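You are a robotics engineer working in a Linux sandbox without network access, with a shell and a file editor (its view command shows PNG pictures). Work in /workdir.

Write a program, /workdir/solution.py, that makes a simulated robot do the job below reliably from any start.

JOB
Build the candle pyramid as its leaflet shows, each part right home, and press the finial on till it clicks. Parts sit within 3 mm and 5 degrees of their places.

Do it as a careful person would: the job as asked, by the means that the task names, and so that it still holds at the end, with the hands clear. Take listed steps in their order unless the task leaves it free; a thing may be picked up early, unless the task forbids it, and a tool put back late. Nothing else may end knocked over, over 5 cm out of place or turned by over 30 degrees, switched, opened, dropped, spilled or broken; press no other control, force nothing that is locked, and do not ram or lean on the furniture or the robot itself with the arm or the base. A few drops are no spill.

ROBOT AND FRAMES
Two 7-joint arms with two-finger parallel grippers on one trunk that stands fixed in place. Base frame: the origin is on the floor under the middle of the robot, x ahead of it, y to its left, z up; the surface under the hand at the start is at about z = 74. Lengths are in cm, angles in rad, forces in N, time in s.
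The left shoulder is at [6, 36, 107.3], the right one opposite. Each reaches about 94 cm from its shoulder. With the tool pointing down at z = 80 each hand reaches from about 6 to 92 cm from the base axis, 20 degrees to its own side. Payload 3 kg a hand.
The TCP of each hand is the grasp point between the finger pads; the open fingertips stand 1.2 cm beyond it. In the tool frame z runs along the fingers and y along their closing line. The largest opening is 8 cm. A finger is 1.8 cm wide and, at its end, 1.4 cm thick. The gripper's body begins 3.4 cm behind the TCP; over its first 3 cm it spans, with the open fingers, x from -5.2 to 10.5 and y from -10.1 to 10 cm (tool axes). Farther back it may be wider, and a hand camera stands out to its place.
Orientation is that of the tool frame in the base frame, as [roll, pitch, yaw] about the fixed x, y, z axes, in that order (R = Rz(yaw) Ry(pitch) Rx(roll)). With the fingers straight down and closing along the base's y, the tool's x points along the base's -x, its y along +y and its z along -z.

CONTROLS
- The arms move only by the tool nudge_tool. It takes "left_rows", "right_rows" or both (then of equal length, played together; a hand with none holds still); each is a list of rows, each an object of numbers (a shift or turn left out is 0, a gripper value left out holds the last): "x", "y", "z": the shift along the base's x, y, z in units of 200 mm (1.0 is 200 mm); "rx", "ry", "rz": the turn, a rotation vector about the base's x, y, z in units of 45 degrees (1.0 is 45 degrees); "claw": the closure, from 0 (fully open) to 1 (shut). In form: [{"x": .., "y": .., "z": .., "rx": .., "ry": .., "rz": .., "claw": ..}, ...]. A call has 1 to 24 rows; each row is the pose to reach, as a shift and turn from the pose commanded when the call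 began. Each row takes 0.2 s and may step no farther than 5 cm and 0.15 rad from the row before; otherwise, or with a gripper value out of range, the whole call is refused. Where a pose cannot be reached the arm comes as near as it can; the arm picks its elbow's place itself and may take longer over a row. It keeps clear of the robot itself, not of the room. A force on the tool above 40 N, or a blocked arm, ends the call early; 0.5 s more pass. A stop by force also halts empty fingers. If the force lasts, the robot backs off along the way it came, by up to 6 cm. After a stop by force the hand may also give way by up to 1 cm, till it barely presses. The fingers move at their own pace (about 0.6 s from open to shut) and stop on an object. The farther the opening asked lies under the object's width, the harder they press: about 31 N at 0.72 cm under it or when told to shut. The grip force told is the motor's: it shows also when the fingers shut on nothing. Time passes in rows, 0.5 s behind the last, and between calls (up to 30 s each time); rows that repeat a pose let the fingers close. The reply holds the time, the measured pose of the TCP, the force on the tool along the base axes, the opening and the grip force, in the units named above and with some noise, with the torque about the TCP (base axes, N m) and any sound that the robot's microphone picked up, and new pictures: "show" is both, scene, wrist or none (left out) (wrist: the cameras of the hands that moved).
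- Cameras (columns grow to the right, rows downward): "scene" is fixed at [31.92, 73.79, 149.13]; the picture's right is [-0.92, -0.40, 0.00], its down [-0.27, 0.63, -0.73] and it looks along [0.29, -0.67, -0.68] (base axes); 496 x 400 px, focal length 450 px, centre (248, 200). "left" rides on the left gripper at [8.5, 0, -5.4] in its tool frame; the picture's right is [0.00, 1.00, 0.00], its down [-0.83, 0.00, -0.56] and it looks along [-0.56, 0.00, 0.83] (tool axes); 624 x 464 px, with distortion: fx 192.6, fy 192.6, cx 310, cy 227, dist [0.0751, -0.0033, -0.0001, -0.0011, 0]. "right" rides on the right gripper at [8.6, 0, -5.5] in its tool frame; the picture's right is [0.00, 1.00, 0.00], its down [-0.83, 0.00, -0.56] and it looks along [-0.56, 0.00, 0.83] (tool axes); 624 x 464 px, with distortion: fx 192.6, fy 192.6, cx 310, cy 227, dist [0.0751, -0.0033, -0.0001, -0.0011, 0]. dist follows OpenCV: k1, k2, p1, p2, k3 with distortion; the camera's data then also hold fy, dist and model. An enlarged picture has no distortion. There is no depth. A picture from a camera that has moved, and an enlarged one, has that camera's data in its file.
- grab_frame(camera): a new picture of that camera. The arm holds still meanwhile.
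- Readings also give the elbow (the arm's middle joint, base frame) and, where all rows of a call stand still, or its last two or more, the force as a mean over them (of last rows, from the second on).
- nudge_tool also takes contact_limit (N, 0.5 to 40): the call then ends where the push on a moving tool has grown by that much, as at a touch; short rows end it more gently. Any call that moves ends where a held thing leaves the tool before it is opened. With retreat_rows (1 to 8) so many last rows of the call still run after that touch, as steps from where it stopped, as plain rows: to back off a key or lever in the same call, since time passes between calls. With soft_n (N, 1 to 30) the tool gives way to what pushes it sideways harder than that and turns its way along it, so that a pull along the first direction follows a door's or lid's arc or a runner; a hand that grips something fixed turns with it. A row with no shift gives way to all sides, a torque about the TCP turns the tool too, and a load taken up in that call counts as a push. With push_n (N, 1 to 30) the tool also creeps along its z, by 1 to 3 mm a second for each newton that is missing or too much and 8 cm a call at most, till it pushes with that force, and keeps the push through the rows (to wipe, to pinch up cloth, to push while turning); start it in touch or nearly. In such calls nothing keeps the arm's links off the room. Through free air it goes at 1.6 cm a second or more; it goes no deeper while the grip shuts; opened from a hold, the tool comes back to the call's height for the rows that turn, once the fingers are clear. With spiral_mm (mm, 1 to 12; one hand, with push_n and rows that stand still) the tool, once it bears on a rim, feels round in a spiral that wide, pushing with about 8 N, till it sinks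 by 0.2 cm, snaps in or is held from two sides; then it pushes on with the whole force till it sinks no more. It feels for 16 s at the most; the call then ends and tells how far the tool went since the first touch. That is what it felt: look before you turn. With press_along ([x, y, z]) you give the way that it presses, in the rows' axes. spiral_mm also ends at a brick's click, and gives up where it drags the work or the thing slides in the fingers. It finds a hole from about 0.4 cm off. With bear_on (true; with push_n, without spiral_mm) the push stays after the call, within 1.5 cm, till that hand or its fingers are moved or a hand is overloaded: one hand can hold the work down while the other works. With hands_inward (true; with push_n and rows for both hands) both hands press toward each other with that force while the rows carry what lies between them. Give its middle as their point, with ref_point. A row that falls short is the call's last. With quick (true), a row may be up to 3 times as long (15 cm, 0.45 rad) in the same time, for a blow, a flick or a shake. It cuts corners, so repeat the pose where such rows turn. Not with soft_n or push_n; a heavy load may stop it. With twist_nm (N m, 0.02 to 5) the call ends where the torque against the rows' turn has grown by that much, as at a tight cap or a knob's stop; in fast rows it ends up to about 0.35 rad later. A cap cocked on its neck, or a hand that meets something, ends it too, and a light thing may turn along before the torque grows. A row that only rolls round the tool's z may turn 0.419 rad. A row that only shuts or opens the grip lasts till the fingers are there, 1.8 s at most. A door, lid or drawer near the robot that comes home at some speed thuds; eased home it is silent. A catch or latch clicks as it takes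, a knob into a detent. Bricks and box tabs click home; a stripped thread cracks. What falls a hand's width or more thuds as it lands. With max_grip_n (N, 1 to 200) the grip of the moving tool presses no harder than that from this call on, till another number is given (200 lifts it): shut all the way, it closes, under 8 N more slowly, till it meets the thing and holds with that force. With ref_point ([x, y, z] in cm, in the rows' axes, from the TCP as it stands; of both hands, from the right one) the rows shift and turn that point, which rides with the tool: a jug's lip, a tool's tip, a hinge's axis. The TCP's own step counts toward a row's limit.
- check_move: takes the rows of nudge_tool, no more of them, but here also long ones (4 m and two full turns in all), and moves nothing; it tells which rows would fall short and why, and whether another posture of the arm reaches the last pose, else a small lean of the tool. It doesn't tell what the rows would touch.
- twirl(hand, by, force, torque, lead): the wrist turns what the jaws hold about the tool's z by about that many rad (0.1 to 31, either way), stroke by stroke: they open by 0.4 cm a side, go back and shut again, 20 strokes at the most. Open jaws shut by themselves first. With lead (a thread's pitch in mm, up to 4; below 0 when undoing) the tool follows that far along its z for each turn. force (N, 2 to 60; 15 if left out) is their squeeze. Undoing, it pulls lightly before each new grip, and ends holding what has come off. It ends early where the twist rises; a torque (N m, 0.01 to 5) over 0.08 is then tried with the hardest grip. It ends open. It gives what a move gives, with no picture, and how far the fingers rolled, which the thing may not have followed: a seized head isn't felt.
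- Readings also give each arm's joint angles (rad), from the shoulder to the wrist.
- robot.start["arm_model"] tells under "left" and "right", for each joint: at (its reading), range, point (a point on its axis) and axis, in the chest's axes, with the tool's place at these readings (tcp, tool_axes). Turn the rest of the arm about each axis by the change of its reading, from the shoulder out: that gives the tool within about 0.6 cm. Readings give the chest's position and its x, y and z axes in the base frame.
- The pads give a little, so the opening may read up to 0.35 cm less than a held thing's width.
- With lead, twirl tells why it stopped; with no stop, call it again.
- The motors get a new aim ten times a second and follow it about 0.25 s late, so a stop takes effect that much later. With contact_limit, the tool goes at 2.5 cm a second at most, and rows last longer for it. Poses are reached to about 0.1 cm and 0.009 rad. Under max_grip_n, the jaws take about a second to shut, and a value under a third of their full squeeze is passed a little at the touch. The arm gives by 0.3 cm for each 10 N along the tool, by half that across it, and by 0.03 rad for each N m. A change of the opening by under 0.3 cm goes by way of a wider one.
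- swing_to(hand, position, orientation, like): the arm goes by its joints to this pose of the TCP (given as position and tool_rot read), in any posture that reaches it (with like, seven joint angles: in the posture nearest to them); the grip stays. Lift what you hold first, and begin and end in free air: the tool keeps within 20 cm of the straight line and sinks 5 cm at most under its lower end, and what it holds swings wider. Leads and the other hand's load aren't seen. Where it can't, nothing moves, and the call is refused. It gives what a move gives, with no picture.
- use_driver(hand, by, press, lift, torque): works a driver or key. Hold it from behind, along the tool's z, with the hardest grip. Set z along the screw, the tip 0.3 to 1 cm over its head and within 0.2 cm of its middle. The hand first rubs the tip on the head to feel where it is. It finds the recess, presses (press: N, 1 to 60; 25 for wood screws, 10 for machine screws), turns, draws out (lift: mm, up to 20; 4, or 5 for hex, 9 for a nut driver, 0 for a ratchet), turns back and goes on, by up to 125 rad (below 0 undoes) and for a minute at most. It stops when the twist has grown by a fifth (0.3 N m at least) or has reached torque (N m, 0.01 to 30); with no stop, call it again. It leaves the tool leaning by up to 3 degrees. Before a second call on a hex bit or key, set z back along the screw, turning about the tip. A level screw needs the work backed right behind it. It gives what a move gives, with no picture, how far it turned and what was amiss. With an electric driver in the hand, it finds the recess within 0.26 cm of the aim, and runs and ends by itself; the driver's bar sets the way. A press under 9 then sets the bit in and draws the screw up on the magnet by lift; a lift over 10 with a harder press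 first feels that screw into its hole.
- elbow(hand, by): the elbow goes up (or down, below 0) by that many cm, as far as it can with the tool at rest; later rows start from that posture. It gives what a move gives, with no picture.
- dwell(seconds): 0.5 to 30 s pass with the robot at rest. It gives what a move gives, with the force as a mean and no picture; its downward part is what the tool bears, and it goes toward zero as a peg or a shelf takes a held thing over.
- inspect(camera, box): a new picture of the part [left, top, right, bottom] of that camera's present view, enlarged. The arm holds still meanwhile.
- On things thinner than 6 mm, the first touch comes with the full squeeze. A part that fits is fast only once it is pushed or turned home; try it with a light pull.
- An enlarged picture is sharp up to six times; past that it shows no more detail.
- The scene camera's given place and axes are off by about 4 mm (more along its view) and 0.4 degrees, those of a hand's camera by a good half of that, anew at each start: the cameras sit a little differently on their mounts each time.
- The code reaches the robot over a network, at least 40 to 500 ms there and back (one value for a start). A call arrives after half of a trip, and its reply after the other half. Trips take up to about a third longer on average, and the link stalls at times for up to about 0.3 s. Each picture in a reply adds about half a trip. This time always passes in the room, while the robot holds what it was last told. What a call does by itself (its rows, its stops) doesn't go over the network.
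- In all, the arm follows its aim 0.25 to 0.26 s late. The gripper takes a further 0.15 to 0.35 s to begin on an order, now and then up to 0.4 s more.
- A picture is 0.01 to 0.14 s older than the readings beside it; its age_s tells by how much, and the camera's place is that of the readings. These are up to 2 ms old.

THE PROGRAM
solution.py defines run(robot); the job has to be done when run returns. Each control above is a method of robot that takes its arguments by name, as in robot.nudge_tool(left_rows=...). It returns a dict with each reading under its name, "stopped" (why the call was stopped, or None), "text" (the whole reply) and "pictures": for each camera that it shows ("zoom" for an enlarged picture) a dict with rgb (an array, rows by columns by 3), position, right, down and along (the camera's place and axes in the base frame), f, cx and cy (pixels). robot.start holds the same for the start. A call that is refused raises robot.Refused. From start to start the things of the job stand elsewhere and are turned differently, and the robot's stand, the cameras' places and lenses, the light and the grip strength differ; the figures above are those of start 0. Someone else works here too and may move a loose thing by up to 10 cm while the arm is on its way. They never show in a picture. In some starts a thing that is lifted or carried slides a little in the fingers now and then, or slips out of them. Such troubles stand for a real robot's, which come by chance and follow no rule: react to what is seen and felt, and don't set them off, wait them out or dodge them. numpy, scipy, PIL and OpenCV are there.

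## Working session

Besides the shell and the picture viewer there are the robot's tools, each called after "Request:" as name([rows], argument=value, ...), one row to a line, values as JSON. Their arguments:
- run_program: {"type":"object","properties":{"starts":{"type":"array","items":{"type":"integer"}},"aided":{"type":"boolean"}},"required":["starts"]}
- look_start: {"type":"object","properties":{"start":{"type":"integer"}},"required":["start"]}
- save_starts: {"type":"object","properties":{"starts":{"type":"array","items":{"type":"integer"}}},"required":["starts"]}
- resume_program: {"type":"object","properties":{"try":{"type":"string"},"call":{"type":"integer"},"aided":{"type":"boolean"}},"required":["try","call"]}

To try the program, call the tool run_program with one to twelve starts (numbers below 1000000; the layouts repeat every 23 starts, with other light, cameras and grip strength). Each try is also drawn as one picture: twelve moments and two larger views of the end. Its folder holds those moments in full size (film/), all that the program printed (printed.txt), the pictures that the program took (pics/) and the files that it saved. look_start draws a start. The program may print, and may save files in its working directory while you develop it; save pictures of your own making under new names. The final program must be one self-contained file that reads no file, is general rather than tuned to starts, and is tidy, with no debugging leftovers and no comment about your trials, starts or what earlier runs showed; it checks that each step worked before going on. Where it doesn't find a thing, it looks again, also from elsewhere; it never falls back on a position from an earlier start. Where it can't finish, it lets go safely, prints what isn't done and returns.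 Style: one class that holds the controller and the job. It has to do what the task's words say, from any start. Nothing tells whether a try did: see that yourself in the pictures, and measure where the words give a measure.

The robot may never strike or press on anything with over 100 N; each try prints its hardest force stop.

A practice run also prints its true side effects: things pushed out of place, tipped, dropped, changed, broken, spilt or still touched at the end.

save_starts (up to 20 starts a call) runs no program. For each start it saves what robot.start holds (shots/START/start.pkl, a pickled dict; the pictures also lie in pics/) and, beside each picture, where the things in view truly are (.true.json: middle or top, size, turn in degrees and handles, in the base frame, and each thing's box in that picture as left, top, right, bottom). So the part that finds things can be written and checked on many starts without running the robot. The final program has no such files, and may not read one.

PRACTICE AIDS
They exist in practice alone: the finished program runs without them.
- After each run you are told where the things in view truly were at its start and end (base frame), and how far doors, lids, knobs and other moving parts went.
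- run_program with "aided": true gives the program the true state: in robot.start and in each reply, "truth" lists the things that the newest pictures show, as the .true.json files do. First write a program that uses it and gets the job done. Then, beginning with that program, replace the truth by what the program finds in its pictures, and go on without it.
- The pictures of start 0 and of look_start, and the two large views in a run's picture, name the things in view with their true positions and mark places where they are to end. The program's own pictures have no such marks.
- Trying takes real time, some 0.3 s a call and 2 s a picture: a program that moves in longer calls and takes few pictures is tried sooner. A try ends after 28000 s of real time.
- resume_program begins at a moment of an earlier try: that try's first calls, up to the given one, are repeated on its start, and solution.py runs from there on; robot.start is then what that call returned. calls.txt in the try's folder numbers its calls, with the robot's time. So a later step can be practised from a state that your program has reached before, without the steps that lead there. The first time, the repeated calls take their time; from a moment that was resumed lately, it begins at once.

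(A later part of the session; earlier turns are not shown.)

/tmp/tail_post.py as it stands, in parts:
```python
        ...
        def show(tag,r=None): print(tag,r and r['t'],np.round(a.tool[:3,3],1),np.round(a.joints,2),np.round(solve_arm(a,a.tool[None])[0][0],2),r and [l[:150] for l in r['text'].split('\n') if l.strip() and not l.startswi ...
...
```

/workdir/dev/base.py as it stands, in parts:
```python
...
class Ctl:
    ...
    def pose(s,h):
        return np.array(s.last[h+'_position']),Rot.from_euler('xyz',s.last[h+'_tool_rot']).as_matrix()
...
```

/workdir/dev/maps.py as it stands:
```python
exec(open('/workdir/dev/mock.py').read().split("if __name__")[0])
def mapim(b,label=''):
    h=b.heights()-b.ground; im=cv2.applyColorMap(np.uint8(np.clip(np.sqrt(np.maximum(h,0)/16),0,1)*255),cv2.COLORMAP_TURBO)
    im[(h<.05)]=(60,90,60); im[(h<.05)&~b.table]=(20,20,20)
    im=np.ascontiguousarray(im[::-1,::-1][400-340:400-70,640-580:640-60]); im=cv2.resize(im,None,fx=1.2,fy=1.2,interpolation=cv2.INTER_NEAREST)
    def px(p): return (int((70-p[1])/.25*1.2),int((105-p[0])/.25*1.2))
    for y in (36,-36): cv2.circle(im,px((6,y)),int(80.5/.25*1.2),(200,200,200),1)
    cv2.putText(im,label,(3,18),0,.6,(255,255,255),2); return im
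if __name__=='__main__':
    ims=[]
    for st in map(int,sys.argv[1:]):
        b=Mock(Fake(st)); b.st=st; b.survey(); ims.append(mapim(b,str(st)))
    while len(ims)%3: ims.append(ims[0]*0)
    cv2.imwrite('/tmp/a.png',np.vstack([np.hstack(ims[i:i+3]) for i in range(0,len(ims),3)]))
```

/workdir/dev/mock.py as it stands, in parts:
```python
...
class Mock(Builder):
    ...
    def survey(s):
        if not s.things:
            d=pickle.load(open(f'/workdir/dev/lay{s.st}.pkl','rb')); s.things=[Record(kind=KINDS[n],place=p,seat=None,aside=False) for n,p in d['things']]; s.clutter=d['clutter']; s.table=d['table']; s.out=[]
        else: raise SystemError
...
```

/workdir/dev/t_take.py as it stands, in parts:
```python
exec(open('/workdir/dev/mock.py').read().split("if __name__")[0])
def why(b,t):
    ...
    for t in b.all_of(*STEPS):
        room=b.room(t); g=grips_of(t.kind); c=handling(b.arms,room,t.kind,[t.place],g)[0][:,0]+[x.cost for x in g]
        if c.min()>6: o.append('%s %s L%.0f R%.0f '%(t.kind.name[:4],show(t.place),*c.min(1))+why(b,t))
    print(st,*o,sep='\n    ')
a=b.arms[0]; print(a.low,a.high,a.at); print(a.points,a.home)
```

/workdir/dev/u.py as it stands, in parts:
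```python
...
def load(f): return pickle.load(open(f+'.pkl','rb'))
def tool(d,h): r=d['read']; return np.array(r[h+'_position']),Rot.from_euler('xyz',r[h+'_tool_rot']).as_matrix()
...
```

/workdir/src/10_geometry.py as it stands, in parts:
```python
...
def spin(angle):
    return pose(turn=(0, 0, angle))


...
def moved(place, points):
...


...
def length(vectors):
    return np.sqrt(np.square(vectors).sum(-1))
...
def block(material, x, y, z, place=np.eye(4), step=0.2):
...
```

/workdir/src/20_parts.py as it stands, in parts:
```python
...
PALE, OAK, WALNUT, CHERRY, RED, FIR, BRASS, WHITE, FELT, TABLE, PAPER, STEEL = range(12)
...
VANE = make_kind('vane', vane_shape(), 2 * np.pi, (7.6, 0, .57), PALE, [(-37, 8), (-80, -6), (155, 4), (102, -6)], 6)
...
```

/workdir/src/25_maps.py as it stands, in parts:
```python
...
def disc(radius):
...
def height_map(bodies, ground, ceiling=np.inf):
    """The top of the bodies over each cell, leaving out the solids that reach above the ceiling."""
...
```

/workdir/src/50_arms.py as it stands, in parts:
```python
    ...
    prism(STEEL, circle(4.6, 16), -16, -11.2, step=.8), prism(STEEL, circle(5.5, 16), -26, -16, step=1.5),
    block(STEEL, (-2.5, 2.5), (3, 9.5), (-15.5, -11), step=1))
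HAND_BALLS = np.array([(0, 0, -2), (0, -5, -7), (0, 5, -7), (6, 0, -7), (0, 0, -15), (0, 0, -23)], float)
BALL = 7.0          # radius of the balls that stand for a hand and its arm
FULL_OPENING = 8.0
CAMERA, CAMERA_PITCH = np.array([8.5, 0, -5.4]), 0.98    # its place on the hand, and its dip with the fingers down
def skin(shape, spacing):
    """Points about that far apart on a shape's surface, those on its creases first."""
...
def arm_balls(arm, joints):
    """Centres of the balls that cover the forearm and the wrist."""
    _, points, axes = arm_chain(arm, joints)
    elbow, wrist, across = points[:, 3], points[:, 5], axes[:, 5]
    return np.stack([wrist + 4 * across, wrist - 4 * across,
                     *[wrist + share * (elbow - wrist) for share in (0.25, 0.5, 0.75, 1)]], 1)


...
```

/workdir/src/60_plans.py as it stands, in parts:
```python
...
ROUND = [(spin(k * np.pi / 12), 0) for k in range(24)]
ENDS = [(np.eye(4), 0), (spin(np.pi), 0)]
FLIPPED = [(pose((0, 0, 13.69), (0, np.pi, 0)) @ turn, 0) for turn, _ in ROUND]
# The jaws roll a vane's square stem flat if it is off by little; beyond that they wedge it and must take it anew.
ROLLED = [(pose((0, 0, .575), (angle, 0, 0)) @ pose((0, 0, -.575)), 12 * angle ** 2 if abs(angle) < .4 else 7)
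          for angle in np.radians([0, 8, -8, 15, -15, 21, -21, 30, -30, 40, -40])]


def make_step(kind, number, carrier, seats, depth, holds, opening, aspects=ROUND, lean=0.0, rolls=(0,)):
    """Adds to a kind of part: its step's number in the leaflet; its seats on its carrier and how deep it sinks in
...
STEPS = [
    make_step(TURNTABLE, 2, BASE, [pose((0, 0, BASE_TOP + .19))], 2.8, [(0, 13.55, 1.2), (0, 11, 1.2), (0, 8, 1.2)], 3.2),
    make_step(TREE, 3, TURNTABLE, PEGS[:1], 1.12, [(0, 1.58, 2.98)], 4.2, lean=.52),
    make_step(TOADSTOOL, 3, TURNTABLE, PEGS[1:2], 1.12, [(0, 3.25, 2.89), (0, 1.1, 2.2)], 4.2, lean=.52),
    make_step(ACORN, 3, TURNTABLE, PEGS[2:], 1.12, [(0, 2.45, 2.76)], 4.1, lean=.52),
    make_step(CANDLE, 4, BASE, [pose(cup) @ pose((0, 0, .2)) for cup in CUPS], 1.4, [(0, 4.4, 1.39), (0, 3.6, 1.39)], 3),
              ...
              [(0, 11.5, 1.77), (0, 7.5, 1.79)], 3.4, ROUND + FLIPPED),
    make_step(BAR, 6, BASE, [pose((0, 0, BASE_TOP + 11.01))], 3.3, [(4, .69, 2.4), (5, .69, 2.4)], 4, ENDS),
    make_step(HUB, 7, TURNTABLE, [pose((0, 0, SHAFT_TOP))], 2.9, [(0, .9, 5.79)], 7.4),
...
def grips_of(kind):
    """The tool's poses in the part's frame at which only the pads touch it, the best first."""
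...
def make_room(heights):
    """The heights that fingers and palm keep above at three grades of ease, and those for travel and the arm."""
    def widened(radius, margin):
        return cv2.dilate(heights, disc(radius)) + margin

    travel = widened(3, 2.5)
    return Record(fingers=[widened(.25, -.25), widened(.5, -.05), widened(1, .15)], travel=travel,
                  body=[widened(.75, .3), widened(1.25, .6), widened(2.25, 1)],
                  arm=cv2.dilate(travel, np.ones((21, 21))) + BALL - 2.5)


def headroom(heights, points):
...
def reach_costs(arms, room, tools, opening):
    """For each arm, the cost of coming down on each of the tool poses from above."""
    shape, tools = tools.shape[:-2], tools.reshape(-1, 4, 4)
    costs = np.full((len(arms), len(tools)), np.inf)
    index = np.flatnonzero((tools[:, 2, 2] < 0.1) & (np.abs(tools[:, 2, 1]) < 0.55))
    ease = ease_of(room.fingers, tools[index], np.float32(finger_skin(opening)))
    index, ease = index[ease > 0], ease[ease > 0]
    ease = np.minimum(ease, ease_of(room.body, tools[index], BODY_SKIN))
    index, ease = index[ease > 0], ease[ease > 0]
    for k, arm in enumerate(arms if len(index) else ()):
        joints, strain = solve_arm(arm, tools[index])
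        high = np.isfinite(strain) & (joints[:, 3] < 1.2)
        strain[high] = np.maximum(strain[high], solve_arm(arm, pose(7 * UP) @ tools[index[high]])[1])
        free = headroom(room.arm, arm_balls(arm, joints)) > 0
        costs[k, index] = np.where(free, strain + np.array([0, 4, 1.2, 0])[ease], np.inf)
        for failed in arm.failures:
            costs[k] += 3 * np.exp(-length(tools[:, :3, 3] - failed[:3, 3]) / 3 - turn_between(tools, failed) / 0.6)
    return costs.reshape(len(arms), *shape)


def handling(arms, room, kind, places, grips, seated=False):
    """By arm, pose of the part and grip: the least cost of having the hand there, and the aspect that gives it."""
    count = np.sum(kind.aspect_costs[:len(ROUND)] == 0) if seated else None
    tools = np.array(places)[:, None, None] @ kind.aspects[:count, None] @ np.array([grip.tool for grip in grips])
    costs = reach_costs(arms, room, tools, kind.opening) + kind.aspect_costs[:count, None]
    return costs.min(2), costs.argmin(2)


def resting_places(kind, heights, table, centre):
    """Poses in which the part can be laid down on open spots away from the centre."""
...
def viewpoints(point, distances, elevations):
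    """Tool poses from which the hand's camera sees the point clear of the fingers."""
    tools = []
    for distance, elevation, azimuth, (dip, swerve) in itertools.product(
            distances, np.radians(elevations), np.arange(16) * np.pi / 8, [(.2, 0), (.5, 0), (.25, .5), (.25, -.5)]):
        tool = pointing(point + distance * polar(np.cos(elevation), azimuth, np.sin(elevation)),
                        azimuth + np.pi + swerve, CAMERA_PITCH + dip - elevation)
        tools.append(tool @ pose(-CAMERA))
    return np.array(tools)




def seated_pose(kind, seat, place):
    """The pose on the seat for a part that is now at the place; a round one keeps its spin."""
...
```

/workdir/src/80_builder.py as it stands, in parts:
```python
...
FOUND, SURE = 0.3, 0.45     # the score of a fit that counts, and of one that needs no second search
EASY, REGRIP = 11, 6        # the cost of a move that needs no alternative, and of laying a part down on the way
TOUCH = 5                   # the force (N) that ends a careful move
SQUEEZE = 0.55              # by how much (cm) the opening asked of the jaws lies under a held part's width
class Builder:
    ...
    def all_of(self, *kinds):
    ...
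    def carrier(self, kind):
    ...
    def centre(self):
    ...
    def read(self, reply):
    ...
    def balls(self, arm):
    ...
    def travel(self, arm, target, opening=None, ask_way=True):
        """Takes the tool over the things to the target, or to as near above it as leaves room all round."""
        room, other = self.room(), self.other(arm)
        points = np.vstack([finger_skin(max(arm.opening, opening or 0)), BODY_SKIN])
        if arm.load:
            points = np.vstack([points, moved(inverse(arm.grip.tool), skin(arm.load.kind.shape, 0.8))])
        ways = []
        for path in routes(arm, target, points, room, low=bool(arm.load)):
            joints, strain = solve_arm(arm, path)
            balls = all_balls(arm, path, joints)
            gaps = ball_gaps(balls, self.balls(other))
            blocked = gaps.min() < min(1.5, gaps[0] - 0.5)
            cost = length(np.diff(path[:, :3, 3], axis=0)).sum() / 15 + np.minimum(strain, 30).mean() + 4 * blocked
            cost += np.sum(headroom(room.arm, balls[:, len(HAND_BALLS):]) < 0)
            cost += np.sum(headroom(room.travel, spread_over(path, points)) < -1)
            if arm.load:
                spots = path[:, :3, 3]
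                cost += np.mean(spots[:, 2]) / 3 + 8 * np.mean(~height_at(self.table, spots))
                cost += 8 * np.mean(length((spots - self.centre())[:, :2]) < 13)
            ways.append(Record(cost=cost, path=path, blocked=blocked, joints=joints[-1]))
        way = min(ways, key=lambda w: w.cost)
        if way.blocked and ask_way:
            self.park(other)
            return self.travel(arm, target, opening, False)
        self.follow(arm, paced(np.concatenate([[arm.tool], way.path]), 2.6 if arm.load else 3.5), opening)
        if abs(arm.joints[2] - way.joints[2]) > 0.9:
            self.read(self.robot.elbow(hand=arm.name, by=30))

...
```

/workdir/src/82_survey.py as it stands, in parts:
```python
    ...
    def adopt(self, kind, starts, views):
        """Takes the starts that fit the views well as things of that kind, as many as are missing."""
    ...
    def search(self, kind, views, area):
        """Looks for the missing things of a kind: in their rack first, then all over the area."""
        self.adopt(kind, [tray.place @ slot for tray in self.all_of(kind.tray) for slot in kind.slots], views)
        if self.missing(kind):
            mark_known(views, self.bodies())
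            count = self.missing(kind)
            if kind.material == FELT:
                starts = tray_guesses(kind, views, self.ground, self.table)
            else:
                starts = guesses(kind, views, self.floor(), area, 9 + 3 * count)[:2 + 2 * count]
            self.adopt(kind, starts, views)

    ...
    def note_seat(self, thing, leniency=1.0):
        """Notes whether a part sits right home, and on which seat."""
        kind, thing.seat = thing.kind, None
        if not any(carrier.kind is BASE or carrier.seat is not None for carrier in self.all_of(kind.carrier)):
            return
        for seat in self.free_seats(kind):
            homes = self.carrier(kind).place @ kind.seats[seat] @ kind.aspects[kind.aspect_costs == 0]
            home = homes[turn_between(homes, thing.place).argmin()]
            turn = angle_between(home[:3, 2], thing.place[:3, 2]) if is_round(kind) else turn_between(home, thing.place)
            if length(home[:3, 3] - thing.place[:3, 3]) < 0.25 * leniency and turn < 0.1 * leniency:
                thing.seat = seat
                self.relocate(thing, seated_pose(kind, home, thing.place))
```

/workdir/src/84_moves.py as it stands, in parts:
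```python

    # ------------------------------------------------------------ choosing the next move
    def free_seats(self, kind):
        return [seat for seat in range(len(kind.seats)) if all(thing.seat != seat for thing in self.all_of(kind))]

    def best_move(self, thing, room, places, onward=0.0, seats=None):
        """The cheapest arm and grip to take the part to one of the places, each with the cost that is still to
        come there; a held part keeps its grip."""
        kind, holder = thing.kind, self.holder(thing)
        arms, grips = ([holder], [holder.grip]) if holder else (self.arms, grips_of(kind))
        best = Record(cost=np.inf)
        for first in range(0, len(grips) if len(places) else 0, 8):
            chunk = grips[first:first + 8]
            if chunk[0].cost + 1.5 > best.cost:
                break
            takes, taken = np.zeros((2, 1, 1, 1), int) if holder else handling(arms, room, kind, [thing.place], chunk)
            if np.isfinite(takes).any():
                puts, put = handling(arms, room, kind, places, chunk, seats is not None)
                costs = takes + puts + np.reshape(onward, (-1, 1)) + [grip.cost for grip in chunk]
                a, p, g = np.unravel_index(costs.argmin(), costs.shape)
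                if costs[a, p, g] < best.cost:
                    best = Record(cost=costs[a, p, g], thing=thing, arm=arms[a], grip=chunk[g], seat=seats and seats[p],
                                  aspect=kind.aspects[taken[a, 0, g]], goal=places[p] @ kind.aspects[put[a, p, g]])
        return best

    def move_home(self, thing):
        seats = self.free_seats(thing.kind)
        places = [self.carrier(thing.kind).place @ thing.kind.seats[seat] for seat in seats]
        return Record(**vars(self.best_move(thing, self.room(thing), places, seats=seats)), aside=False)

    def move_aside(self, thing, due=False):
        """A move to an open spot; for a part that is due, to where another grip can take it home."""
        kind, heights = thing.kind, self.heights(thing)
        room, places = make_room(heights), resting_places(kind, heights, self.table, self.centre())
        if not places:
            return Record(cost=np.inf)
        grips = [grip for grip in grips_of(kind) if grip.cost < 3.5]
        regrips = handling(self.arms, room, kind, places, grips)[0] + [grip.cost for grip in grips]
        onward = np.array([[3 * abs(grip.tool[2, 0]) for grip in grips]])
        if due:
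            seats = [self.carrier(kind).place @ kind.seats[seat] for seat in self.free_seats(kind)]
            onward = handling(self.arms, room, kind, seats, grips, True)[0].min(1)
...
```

View /tmp/a.png

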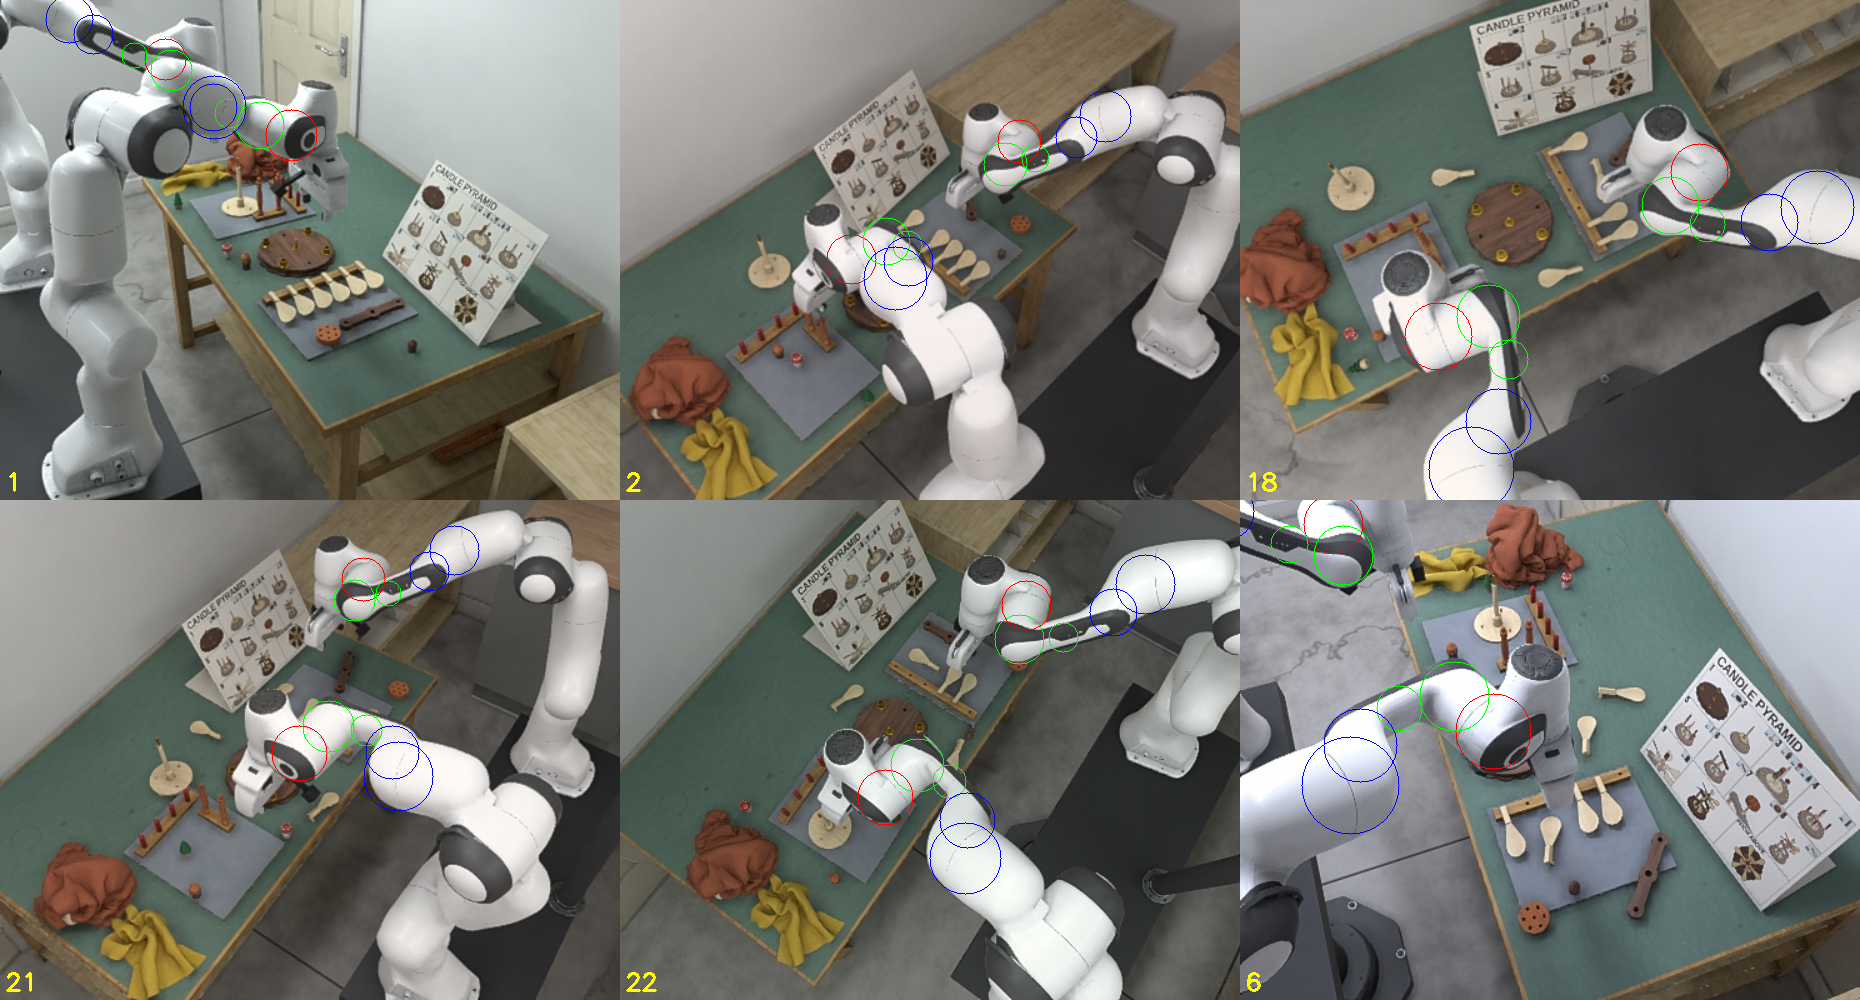

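```bash
cd /workdir; python - <<'EOF'
import re
def sub(f,a,b,n=1):
    s=open(f).read(); assert s.count(a)>=1,(f,a); assert n==0 or s.count(a)==n,(f,a,s.count(a)); open(f,'w').write(s.replace(a,b))
f='src/50_arms.py'
sub(f,"block(STEEL, (-2.5, 2.5), (3, 9.5), (-15.5, -11), step=1))","block(STEEL, (-2.5, 2.5), (-9.5, 9.5), (-15.5, -11), step=1))")
sub(f,"""BALL = 7.0          # radius of the balls that stand for a hand and its arm
""","""FOREARM_BALLS = np.array([(-.5, 0), (4, 0), (8, 0), (8, 7), (6, 14), (2, 20), (0, 27), (0, 35)])    # inward, back
BALL, LINK = 7.0, 6.2   # the radius of these balls against the other arm, and against things
""")
sub(f,"""    elbow, wrist, across = points[:, 3], points[:, 5], axes[:, 5]
    return np.stack([wrist + 4 * across, wrist - 4 * across,
                     *[wrist + share * (elbow - wrist) for share in (0.25, 0.5, 0.75, 1)]], 1)
""","""    wrist, inward, along = points[:, 5], -arm.side * axes[:, 5], axes[:, 4]
    back = along * np.sign(((points[:, 3] - wrist) * along).sum(1, keepdims=True))
    return wrist[:, None] + FOREARM_BALLS @ np.stack([inward, back], 1)
""")
f='src/60_plans.py'
sub(f,"FLIPPED = [(pose((0, 0, 13.69), (0, np.pi, 0)) @ turn, 0) for turn, _ in ROUND]","FLIPPED = [(pose((0, 0, 13.69), (0, np.pi, 0)) @ turn, .01) for turn, _ in ROUND]")
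sub(f,"""          for angle in np.radians([0, 8, -8, 15, -15, 21, -21, 30, -30, 40, -40])]
""","""          for angle in np.radians([0, 8, -8, 15, -15, 21, -21, 30, -30, 40, -40])]
ALIKE = 0.1                     # the highest cost of an aspect that leaves a part just as it was
SKEWS = (.45, -.45, .85, -.85)  # by how much (rad) the closing jaws may swing a lying vane round
""")
sub(f,"ENDS),\n","ENDS),\n")
sub(f,"[(4, .69, 2.4), (5, .69, 2.4)], 4, ENDS)","[(4, .69, 2.4), (5, .69, 2.4), (4, 1.38, 2.4)], 3.8,\n              ENDS)")
sub(f,"""    travel = widened(3, 2.5)
    return Record(fingers=[widened(.25, -.25), widened(.5, -.05), widened(1, .15)], travel=travel,
                  body=[widened(.75, .3), widened(1.25, .6), widened(2.25, 1)],
                  arm=cv2.dilate(travel, np.ones((21, 21))) + BALL - 2.5)
""","""    wide = arm = heights
    for inner in np.arange(0, LINK, 0.5):
        wide = cv2.dilate(wide, disc(0.5))
        arm = np.maximum(arm, wide + np.float32(np.sqrt(LINK ** 2 - inner ** 2)))
    return Record(fingers=[widened(.25, -.25), widened(.5, -.05), widened(1, .15)], travel=widened(3, 2.5),
                  body=[widened(.75, .3), widened(1.25, .6), widened(2.25, 1)], arm=[arm, cv2.dilate(arm, disc(2)) + 1])
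""")
sub(f,"""        free = headroom(room.arm, arm_balls(arm, joints)) > 0
        costs[k, index] = np.where(free, strain + np.array([0, 4, 1.2, 0])[ease], np.inf)
""","""        balls = arm_balls(arm, joints)
        free = sum(headroom(heights, balls) > 0 for heights in room.arm)
        costs[k, index] = strain + np.array([0, 4, 1.2, 0])[ease] + np.array([np.inf, 3, 0])[free]
""")
sub(f,'''def handling(arms, room, kind, places, grips, seated=False):
    """By arm, pose of the part and grip: the least cost of having the hand there, and the aspect that gives it."""
    count = np.sum(kind.aspect_costs[:len(ROUND)] == 0) if seated else None
    tools = np.array(places)[:, None, None] @ kind.aspects[:count, None] @ np.array([grip.tool for grip in grips])
    costs = reach_costs(arms, room, tools, kind.opening) + kind.aspect_costs[:count, None]
    return costs.min(2), costs.argmin(2)
''','''def opening_for(kind, skew):
    return kind.opening + 3 * abs(skew)


def handling(arms, room, kind, places, grips, most=np.inf, skew=0.0):
    """By arm, pose of the part and grip: the least cost of having the hand there, turned by the skew about the
    vertical, and the aspect that gives it, out of those that cost the most or less."""
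    index = np.flatnonzero(kind.aspect_costs <= most)
    tools = np.array(places)[:, None, None] @ kind.aspects[index, None] @ np.array([grip.tool for grip in grips])
    tools[..., :3, :3] = spin(skew)[:3, :3] @ tools[..., :3, :3]
    costs = reach_costs(arms, room, tools, opening_for(kind, skew)) + kind.aspect_costs[index, None]
    return costs.min(2), index[costs.argmin(2)]


def free_skews(kind, place, heights):
    """The skews through which a lying part can swing about its hold without meeting anything."""
    pivot, points = moved(place, np.array([kind.holds[0][0], 0, kind.holds[0][1]])), moved(place, skin(kind.shape, 0.5))
    return [skew for skew in SKEWS
            if all(headroom(heights, pivot + moved(spin(share * skew), points - pivot)) > -0.4 for share in (0.5, 1))]
''')
sub(f,"    return np.array(tools)\n\n\n\n\n","    return np.array(tools)\n\n\n")
f='src/80_builder.py'
sub(f,"headroom(room.arm, balls[:, len(HAND_BALLS):])","headroom(room.arm[1], balls[:, len(HAND_BALLS):])",2)
open('src/84_moves.py','w').write('''
    # ------------------------------------------------------------ choosing the next move
    def free_seats(self, kind):
        return [seat for seat in range(len(kind.seats)) if all(thing.seat != seat for thing in self.all_of(kind))]

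    def seat_places(self, kind):
        return [self.carrier(kind).place @ kind.seats[seat] for seat in self.free_seats(kind)]

    def slot_places(self, kind):
        return [tray.place @ slot for tray in self.all_of(kind.tray) for slot in kind.slots]

    def stands_fast(self, thing):
        """Whether the part sits in a seat or a rack, where the jaws must not turn it."""
        return thing.seat is not None or any(length((slot - thing.place)[:3, 3]) < 0.6
                                             for slot in self.slot_places(thing.kind))

    def takings(self, thing, heights):
        """The part's grips in batches, each with the cost, aspect and skew of taking it by arm and grip."""
        kind, holder, fast = thing.kind, self.holder(thing), self.stands_fast(thing)
        if holder:
            costs = np.where([[arm is holder] for arm in self.arms], 0, np.inf)
            yield Record(grips=[holder.grip], costs=costs, aspects=np.zeros((2, 1), int), skews=np.zeros((2, 1)))
            return
        own = height_map([(kind.shape, thing.place)], 0)
        if np.sum((own > 0) & (heights > own + 1)) > 40:
            return
        rooms, skews = [make_room(heights)], free_skews(kind, thing.place, heights) if kind is VANE and not fast else []
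        for first in range(0, len(grips_of(kind)), 8):
            grips = grips_of(kind)[first:first + 8]
            ways = [handling(self.arms, rooms[0], kind, [thing.place], grips, ALIKE if fast else np.inf)]
            if skews and ways[0][0].min() > SKEWED:
                rooms += [make_room(np.maximum(heights, own))] if len(rooms) == 1 else []
                ways += [handling(self.arms, rooms[1], kind, [thing.place], grips, skew=skew) for skew in skews]
            turns = np.array([0, *skews])[:len(ways)]
            costs, aspects = (np.concatenate(column, 1) for column in zip(*ways))
            costs += (SKEWED * np.sqrt(np.abs(turns)))[:, None]
            best = costs.argmin(1)
            yield Record(grips=grips, costs=costs.min(1) + [grip.cost for grip in grips], skews=turns[best],
                         aspects=np.take_along_axis(aspects, best[:, None], 1)[:, 0])

    def take_cost(self, thing, without=(), extra=()):
        """The cost of taking the part, were some things gone and some bodies added."""
        cost = np.inf
        for batch in self.takings(thing, np.maximum(self.heights(thing, *without), height_map(extra, self.ground))):
            cost = min(cost, batch.costs.min())
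            if cost < max(HANDY, batch.grips[-1].cost):
                break
        return cost

    def best_move(self, thing, heights, places, onward=0.0, seats=None):
        """The cheapest arm and grip to take the part to one of the places, each with the cost that is still to
        come there; a held part keeps its grip."""
        kind, room, best = thing.kind, make_room(heights), Record(cost=np.inf)
        for batch in self.takings(thing, heights) if len(places) else ():
            if batch.costs.min() < best.cost:
                puts, put = handling(self.arms, room, kind, places, batch.grips, 0 if seats else np.inf)
                costs = batch.costs[:, None] + puts + np.reshape(onward, (-1, 1))
                a, p, g = np.unravel_index(costs.argmin(), costs.shape)
                if costs[a, p, g] < best.cost:
                    best = Record(cost=costs[a, p, g], thing=thing, arm=self.arms[a], grip=batch.grips[g],
                                  aspect=kind.aspects[batch.aspects[a, g]], skew=batch.skews[a, g],
                                  goal=places[p] @ kind.aspects[put[a, p, g]], seat=seats and seats[p])
            if batch.grips[-1].cost + 1.5 > best.cost:
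                break
        return best

    def move_home(self, thing):
        move = self.best_move(thing, self.heights(thing), self.seat_places(thing.kind), seats=self.free_seats(thing.kind))
        return Record(**vars(move), aside=False)

    def move_aside(self, thing, due=False):
        """A move to an open spot; for a part that is due, to where another grip can take it home."""
        kind, heights = thing.kind, self.heights(thing)
        room, places = make_room(heights), resting_places(kind, heights, self.table, self.centre())
        if not places:
            return Record(cost=np.inf)
        grips = [grip for grip in grips_of(kind) if grip.cost < 3.5]
        regrips = handling(self.arms, room, kind, places, grips)[0] + [grip.cost for grip in grips]
        onward = np.array([[3 * abs(grip.tool[2, 0]) for grip in grips]])
        if due:
            onward = handling(self.arms, room, kind, self.seat_places(kind), grips, 0)[0].min(1)
        for _ in range(3):
            values = REGRIP + (regrips + onward[:, None]).min((0, 2))
            onward = np.minimum(onward, (regrips + values[:, None]).min(1))
        return Record(**vars(self.best_move(thing, heights, places, values)), aside=not due)

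    def clearing(self, thing):
        """A move that takes the part out of the way or, if it is shut in, one of the parts that shut it in."""
        if self.take_cost(thing) < np.inf:
            return self.move_aside(thing)
        middle = moved(thing.place, thing.kind.shape.middle)
        near = [t for t in self.all_of(*STEPS) if t is not thing and (t.seat is None or t.kind is VANE)]
        near = sorted(near, key=lambda t: length((moved(t.place, t.kind.shape.hull) - middle)[:, :2]).min())[:8]
        for count in 1, 2, 3:
            for blockers in itertools.combinations(near[:9 - count], count):
                if self.take_cost(thing, blockers) < np.inf:
                    return min((self.move_aside(blocker) for blocker in blockers), key=lambda move: move.cost)
        return Record(cost=np.inf)

    def next_move(self, kinds):
        """The next move towards seating a part of those kinds; the parts nearest to the pyramid go first, and
        a part that the seated one would shut in is taken out of the way before."""
        def distance(thing):
            return length((moved(thing.place, thing.kind.mark) - self.centre())[:2])

        held = [arm.load for arm in self.arms if arm.load]
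        things = held or sorted(self.loose(*kinds), key=distance)
        if not things:
            raise RuntimeError(f'no {kinds[0].name} is in sight')
        if held and (held[0].aside or held[0].kind.number != kinds[0].number):
            return self.move_aside(held[0])
        best = Record(cost=np.inf)
        for plan, thing in itertools.product((self.move_home, lambda t: self.move_aside(t, due=True)), things):
            if best.cost > EASY and self.take_cost(thing) < best.cost:
                best = min(best, plan(thing), key=lambda move: move.cost)
        if held:
            return best
        if best.cost == np.inf:
            return min((self.clearing(thing) for thing in things), key=lambda move: move.cost)
        loose = self.loose(*STEPS)
        for thing in loose if best.seat is not None else ():
            if thing is not best.thing and distance(thing) < 30:
                later = self.take_cost(thing, loose, [(best.thing.kind.shape, best.goal)])
                if later > HANDY and later > self.take_cost(thing, loose) + 2:
                    clearing = self.clearing(thing)
                    if clearing.cost < np.inf:
                        return clearing
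        return best
''')
f='src/80_builder.py'
sub(f,"""EASY, REGRIP = 11, 6        # the cost of a move that needs no alternative, and of laying a part down on the way
""","""EASY, HANDY = 11, 6         # the cost of a move, and of taking a part, that needs no alternative
REGRIP, SKEWED = 6, 7       # the cost of laying a part down on the way, and of taking it askew
""")
f='src/82_survey.py'
sub(f,"self.adopt(kind, [tray.place @ slot for tray in self.all_of(kind.tray) for slot in kind.slots], views)","self.adopt(kind, self.slot_places(kind), views)")
sub(f,"kind.aspects[kind.aspect_costs == 0]","kind.aspects[kind.aspect_costs <= ALIKE]")
s=open('dev/t_take.py').read()
s=s.replace("headroom(room.arm,","headroom(room.arm[0],").replace("room=b.room(t); g=grips_of(t.kind); c=handling(b.arms,room,t.kind,[t.place],g)[0][:,0]+[x.cost for x in g]","B=list(b.takings(t,b.heights(t))); c=np.hstack([x.costs for x in B]) if B else np.full((2,1),np.inf); sk=np.hstack([x.skews for x in B]).flat[c.argmin()] if B else 9").replace("L%.0f R%.0f '%(t.kind.name[:4],show(t.place),*c.min(1))","L%.0f R%.0f sk%.2f '%(t.kind.name[:4],show(t.place),*c.min(1),sk)").replace("c.min()>6","c.min()>7.5").split("a=b.arms[0]; print")[0]
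open('dev/t_take.py','w').write(s)
sub('dev/mock.py',"s.table=d['table']; s.out=[]","s.table=d['table']; s.out=[]; s.ground=float(s.clutter.min())")
EOF
export OMP_NUM_THREADS=1; (python dev/t_take.py 0 1 2 3 4 5 6 7 8 9 10 11 > /tmp/t1.txt &  python dev/t_take.py 12 13 14 15 16 17 18 19 20 21 22 > /tmp/t2.txt; wait); cat /tmp/t1.txt /tmp/t2.txt
```

```text
0
1
2
    vane (86.29 4.31 75.21 | -36.6 7.8 104.3) L10 Rinf sk0.00 n787 fing429 body94 both85 | ik109 ik&f61 ik&y12 all12 arm12 | ik0 ik&f0 ik&y0 all0 arm0
3
    vane (49.27 -17.74 77.53 | 164.4 16.7 -135.9) Linf Rinf sk0.00 n212 fing90 body0 both0 | ik172 ik&f70 ik&y0 all0 arm0 | ik161 ik&f60 ik&y0 all0 arm0
4
    vane (84.83 6.50 75.20 | -36.8 7.6 51.8) L20 Rinf sk-0.45 n787 fing392 body177 both156 | ik141 ik&f53 ik&y0 all0 arm0 | ik0 ik&f0 ik&y0 all0 arm0
    acor (90.31 25.91 74.02 | -0.5 0.2 18.7) L9 Rinf sk0.00 n1824 fing1824 body599 both599 | ik267 ik&f267 ik&y33 all33 arm2 | ik0 ik&f0 ik&y0 all0 arm0
5
    vane (82.02 -17.42 76.84 | -0.5 3.3 -89.8) Linf Rinf sk0.00 n1017 fing380 body125 both59 | ik0 ik&f0 ik&y0 all0 arm0 | ik317 ik&f168 ik&y109 all54 arm54
6
    vane (77.64 5.46 75.22 | -37.1 7.7 66.6) L8 R14 sk0.00 n787 fing445 body130 both126 | ik336 ik&f209 ik&y70 all70 arm70 | ik199 ik&f131 ik&y1 all1 arm1
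    fir  (72.17 60.56 74.09 | -0.7 -0.5 -22.4) Linf Rinf sk0.00 n1344 fing39 body0 both0 | ik503 ik&f26 ik&y0 all0 arm0 | ik0 ik&f0 ik&y0 all0 arm0
    toad (91.35 54.75 73.75 | 5.0 1.5 -73.4) Linf Rinf sk0.00 n3552 fing1764 body106 both90 | ik340 ik&f176 ik&y0 all0 arm0 | ik0 ik&f0 ik&y0 all0 arm0
7
    cand (86.11 19.43 74.95 | -0.6 -0.3 0.2) Linf Rinf sk0.00 n3648 fing3088 body738 both738 | ik918 ik&f723 ik&y0 all0 arm0 | ik0 ik&f0 ik&y0 all0 arm0
    vane (87.03 -17.64 76.92 | 0.1 3.4 -89.6) Linf Rinf sk0.00 n1017 fing384 body443 both239 | ik0 ik&f0 ik&y0 all0 arm0 | ik197 ik&f69 ik&y50 all32 arm32
8
9
10
    vane (88.26 3.73 75.20 | -36.3 7.8 165.9) L8 Rinf sk0.00 n787 fing444 body144 both131 | ik99 ik&f47 ik&y16 all16 arm16 | ik0 ik&f0 ik&y0 all0 arm0
    vane (84.85 19.33 75.18 | -36.3 7.6 -104.5) L9 Rinf sk0.00 n787 fing442 body282 both241 | ik163 ik&f89 ik&y73 all61 arm59 | ik0 ik&f0 ik&y0 all0 arm0
11
    vane (87.56 2.52 75.18 | -36.4 7.6 -143.1) L24 R10 sk0.00 n787 fing438 body293 both257 | ik37 ik&f6 ik&y0 all0 arm0 | ik54 ik&f27 ik&y6 all6 arm6
    hub (55.15 -54.22 75.87 | -179.4 0.2 178.3) Linf Rinf sk0.00 n192 fing144 body0 both0 | ik0 ik&f0 ik&y0 all0 arm0 | ik94 ik&f71 ik&y0 all0 arm0
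12
    cand (86.04 34.38 75.12 | -0.7 0.7 0.5) L8 Rinf sk0.00 n3648 fing3084 body748 both746 | ik1079 ik&f800 ik&y6 all6 arm6 | ik0 ik&f0 ik&y0 all0 arm0
    vane (85.74 10.90 75.09 | -36.4 7.4 68.0) L21 Rinf sk-0.85 n787 fing30 body183 both20 | ik144 ik&f0 ik&y2 all0 arm0 | ik0 ik&f0 ik&y0 all0 arm0
    toad (92.85 37.32 73.96 | -1.2 0.6 -1.3) Linf Rinf sk0.00 n3552 fing2568 body541 both526 | ik344 ik&f250 ik&y3 all3 arm0 | ik0 ik&f0 ik&y0 all0 arm0
13
    vane (79.72 -4.76 75.37 | -36.5 7.7 -27.7) L10 R8 sk0.00 n787 fing541 body192 both186 | ik90 ik&f53 ik&y13 all13 arm13 | ik295 ik&f209 ik&y73 all67 arm67
    vane (84.22 5.83 75.42 | -37.7 8.0 -13.6) L25 Rinf sk0.45 n787 fing560 body281 both265 | ik118 ik&f84 ik&y56 all52 arm0 | ik0 ik&f0 ik&y0 all0 arm0
14
15
    vane (83.80 0.60 75.31 | -36.3 7.2 -103.9) L25 R10 sk0.00 n787 fing518 body266 both250 | ik70 ik&f18 ik&y0 all0 arm0 | ik71 ik&f54 ik&y13 all13 arm13
16
    vane (80.66 10.24 75.51 | -36.2 8.3 -37.7) L13 Rinf sk0.00 n787 fing619 body121 both121 | ik226 ik&f165 ik&y6 all6 arm6 | ik0 ik&f0 ik&y0 all0 arm0
17
    vane (86.92 12.84 75.12 | -36.4 7.6 66.9) L14 Rinf sk-0.45 n787 fing392 body205 both174 | ik129 ik&f44 ik&y0 all0 arm0 | ik0 ik&f0 ik&y0 all0 arm0
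18
    fir  (49.63 53.07 75.98 | -157.6 72.2 -73.0) Linf Rinf sk0.00 n224 fing36 body0 both0 | ik224 ik&f36 ik&y0 all0 arm0 | ik0 ik&f0 ik&y0 all0 arm0
19
20
    vane (77.39 -21.63 76.17 | -37.3 7.4 -109.9) Linf R11 sk-0.45 n787 fing542 body0 both0 | ik0 ik&f0 ik&y0 all0 arm0 | ik356 ik&f240 ik&y0 all0 arm0
    vane (82.02 2.17 75.17 | -36.2 7.6 55.3) L17 R22 sk-0.45 n787 fing383 body101 both94 | ik153 ik&f59 ik&y0 all0 arm0 | ik147 ik&f50 ik&y0 all0 arm0
21
    vane (78.01 -9.66 76.08 | -37.9 7.5 -92.6) L18 R16 sk-0.85 n787 fing485 body2 both2 | ik64 ik&f16 ik&y0 all0 arm0 | ik253 ik&f183 ik&y1 all1 arm1
22
    vane (84.71 7.99 75.14 | -36.7 7.8 -105.2) L21 Rinf sk0.45 n787 fing399 body191 both165 | ik106 ik&f24 ik&y0 all0 arm0 | ik10 ik&f2 ik&y0 all0 arm0
```

```bash
cd /workdir; python - <<'EOF'
import json,pickle,numpy as np
for ss in ((0,23,46),(1,24),(2,25)):
  for s in ss:
    d=json.load(open(f'/workdir/shots/{s}/pics/000_scene.true.json')); st=pickle.load(open(f'/workdir/shots/{s}/start.pkl','rb'))
    print(s,[ (x['name'][:6],x.get('middle') or x.get('top')) for x in d['things'] if x['name'] in('pyramid base','turntable','vane hub')],st['chest position'])
EOF
export OMP_NUM_THREADS=1; python dev/maps.py 5 7 2 10 15 16
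```

```text
0 [('pyrami', None), ('turnta', None), ('vane h', None)] [-0.02, -0.01, 107.31]
23 [('pyrami', None), ('turnta', None), ('vane h', None)] [0.0, -0.01, 107.3]
46 [('pyrami', None), ('turnta', None), ('vane h', None)] [0.0, 0.01, 107.31]
1 [('pyrami', None), ('turnta', None), ('vane h', None)] [0.0, -0.02, 107.29]
24 [('pyrami', None), ('turnta', None), ('vane h', None)] [-0.01, -0.0, 107.3]
2 [('pyrami', None), ('turnta', None), ('vane h', None)] [0.0, 0.02, 107.3]
25 [('pyrami', None), ('turnta', None), ('vane h', None)] [0.02, -0.01, 107.31]
```

View /tmp/a.png

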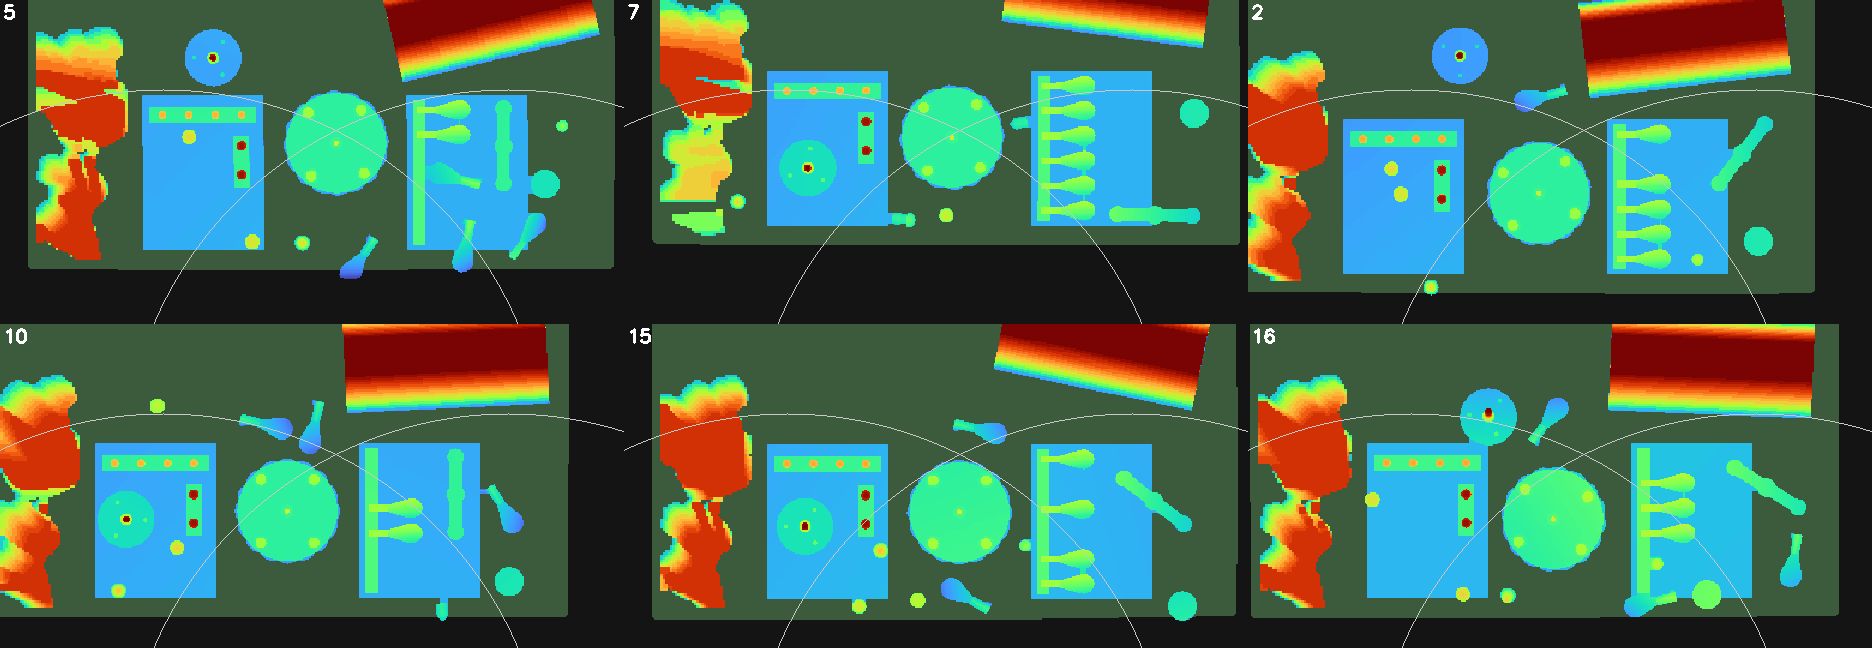

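```bash
cd /workdir; python - <<'EOF'
import json,pickle,numpy as np
d=json.load(open(f'/workdir/shots/0/pics/000_scene.true.json')); print(d['things'][0])
for ss in ((0,23,46),(1,24),(2,25)):
  for s in ss:
    d=json.load(open(f'/workdir/shots/{s}/pics/000_scene.true.json'))
    print(s,[ (x['name'][:6],list(x.values())[1]) for x in d['things'] if x['name'] in('pyramid base','turntable','vane hub','wooden acorn')])
EOF
```

```text
{'name': 'pyramid base', 'centre': [66.0, 10.0, 76.6], 'size': [21.4, 21.4, 5.2], 'yaw': -90.0, 'tilt': 0, 'foot_top_z': [74.0, 79.2], 'box': [174, 186, 270, 260]}
0 [('pyrami', [66.0, 10.0, 76.6]), ('turnta', [64.7, 42.2, 83.4]), ('wooden', [51.1, 17.4, 76.6]), ('vane h', [60.1, -41.6, 74.9])]
23 [('pyrami', [66.0, 10.0, 76.6]), ('turnta', [64.7, 42.2, 83.4]), ('wooden', [51.1, 17.4, 76.6]), ('vane h', [60.1, -41.6, 74.9])]
46 [('pyrami', [66.0, 10.0, 76.6]), ('turnta', [64.7, 42.2, 83.4]), ('wooden', [51.1, 17.4, 76.6]), ('vane h', [60.0, -41.6, 74.9])]
1 [('pyrami', [67.2, 9.6, 76.6]), ('turnta', [63.4, 39.2, 83.4]), ('wooden', [52.4, 10.3, 76.6]), ('vane h', [57.1, -25.8, 75.8])]
24 [('pyrami', [67.2, 9.6, 76.6]), ('turnta', [63.4, 39.2, 83.4]), ('wooden', [52.4, 10.3, 76.6]), ('vane h', [57.1, -25.8, 75.8])]
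2 [('pyrami', [64.7, 9.3, 76.6]), ('turnta', [93.3, 25.8, 82.5]), ('wooden', [69.8, 40.0, 77.5]), ('vane h', [54.7, -36.3, 74.9])]
25 [('pyrami', [64.7, 9.3, 76.6]), ('turnta', [93.3, 25.8, 82.5]), ('wooden', [69.8, 40.0, 77.5]), ('vane h', [54.7, -36.3, 74.9])]
```

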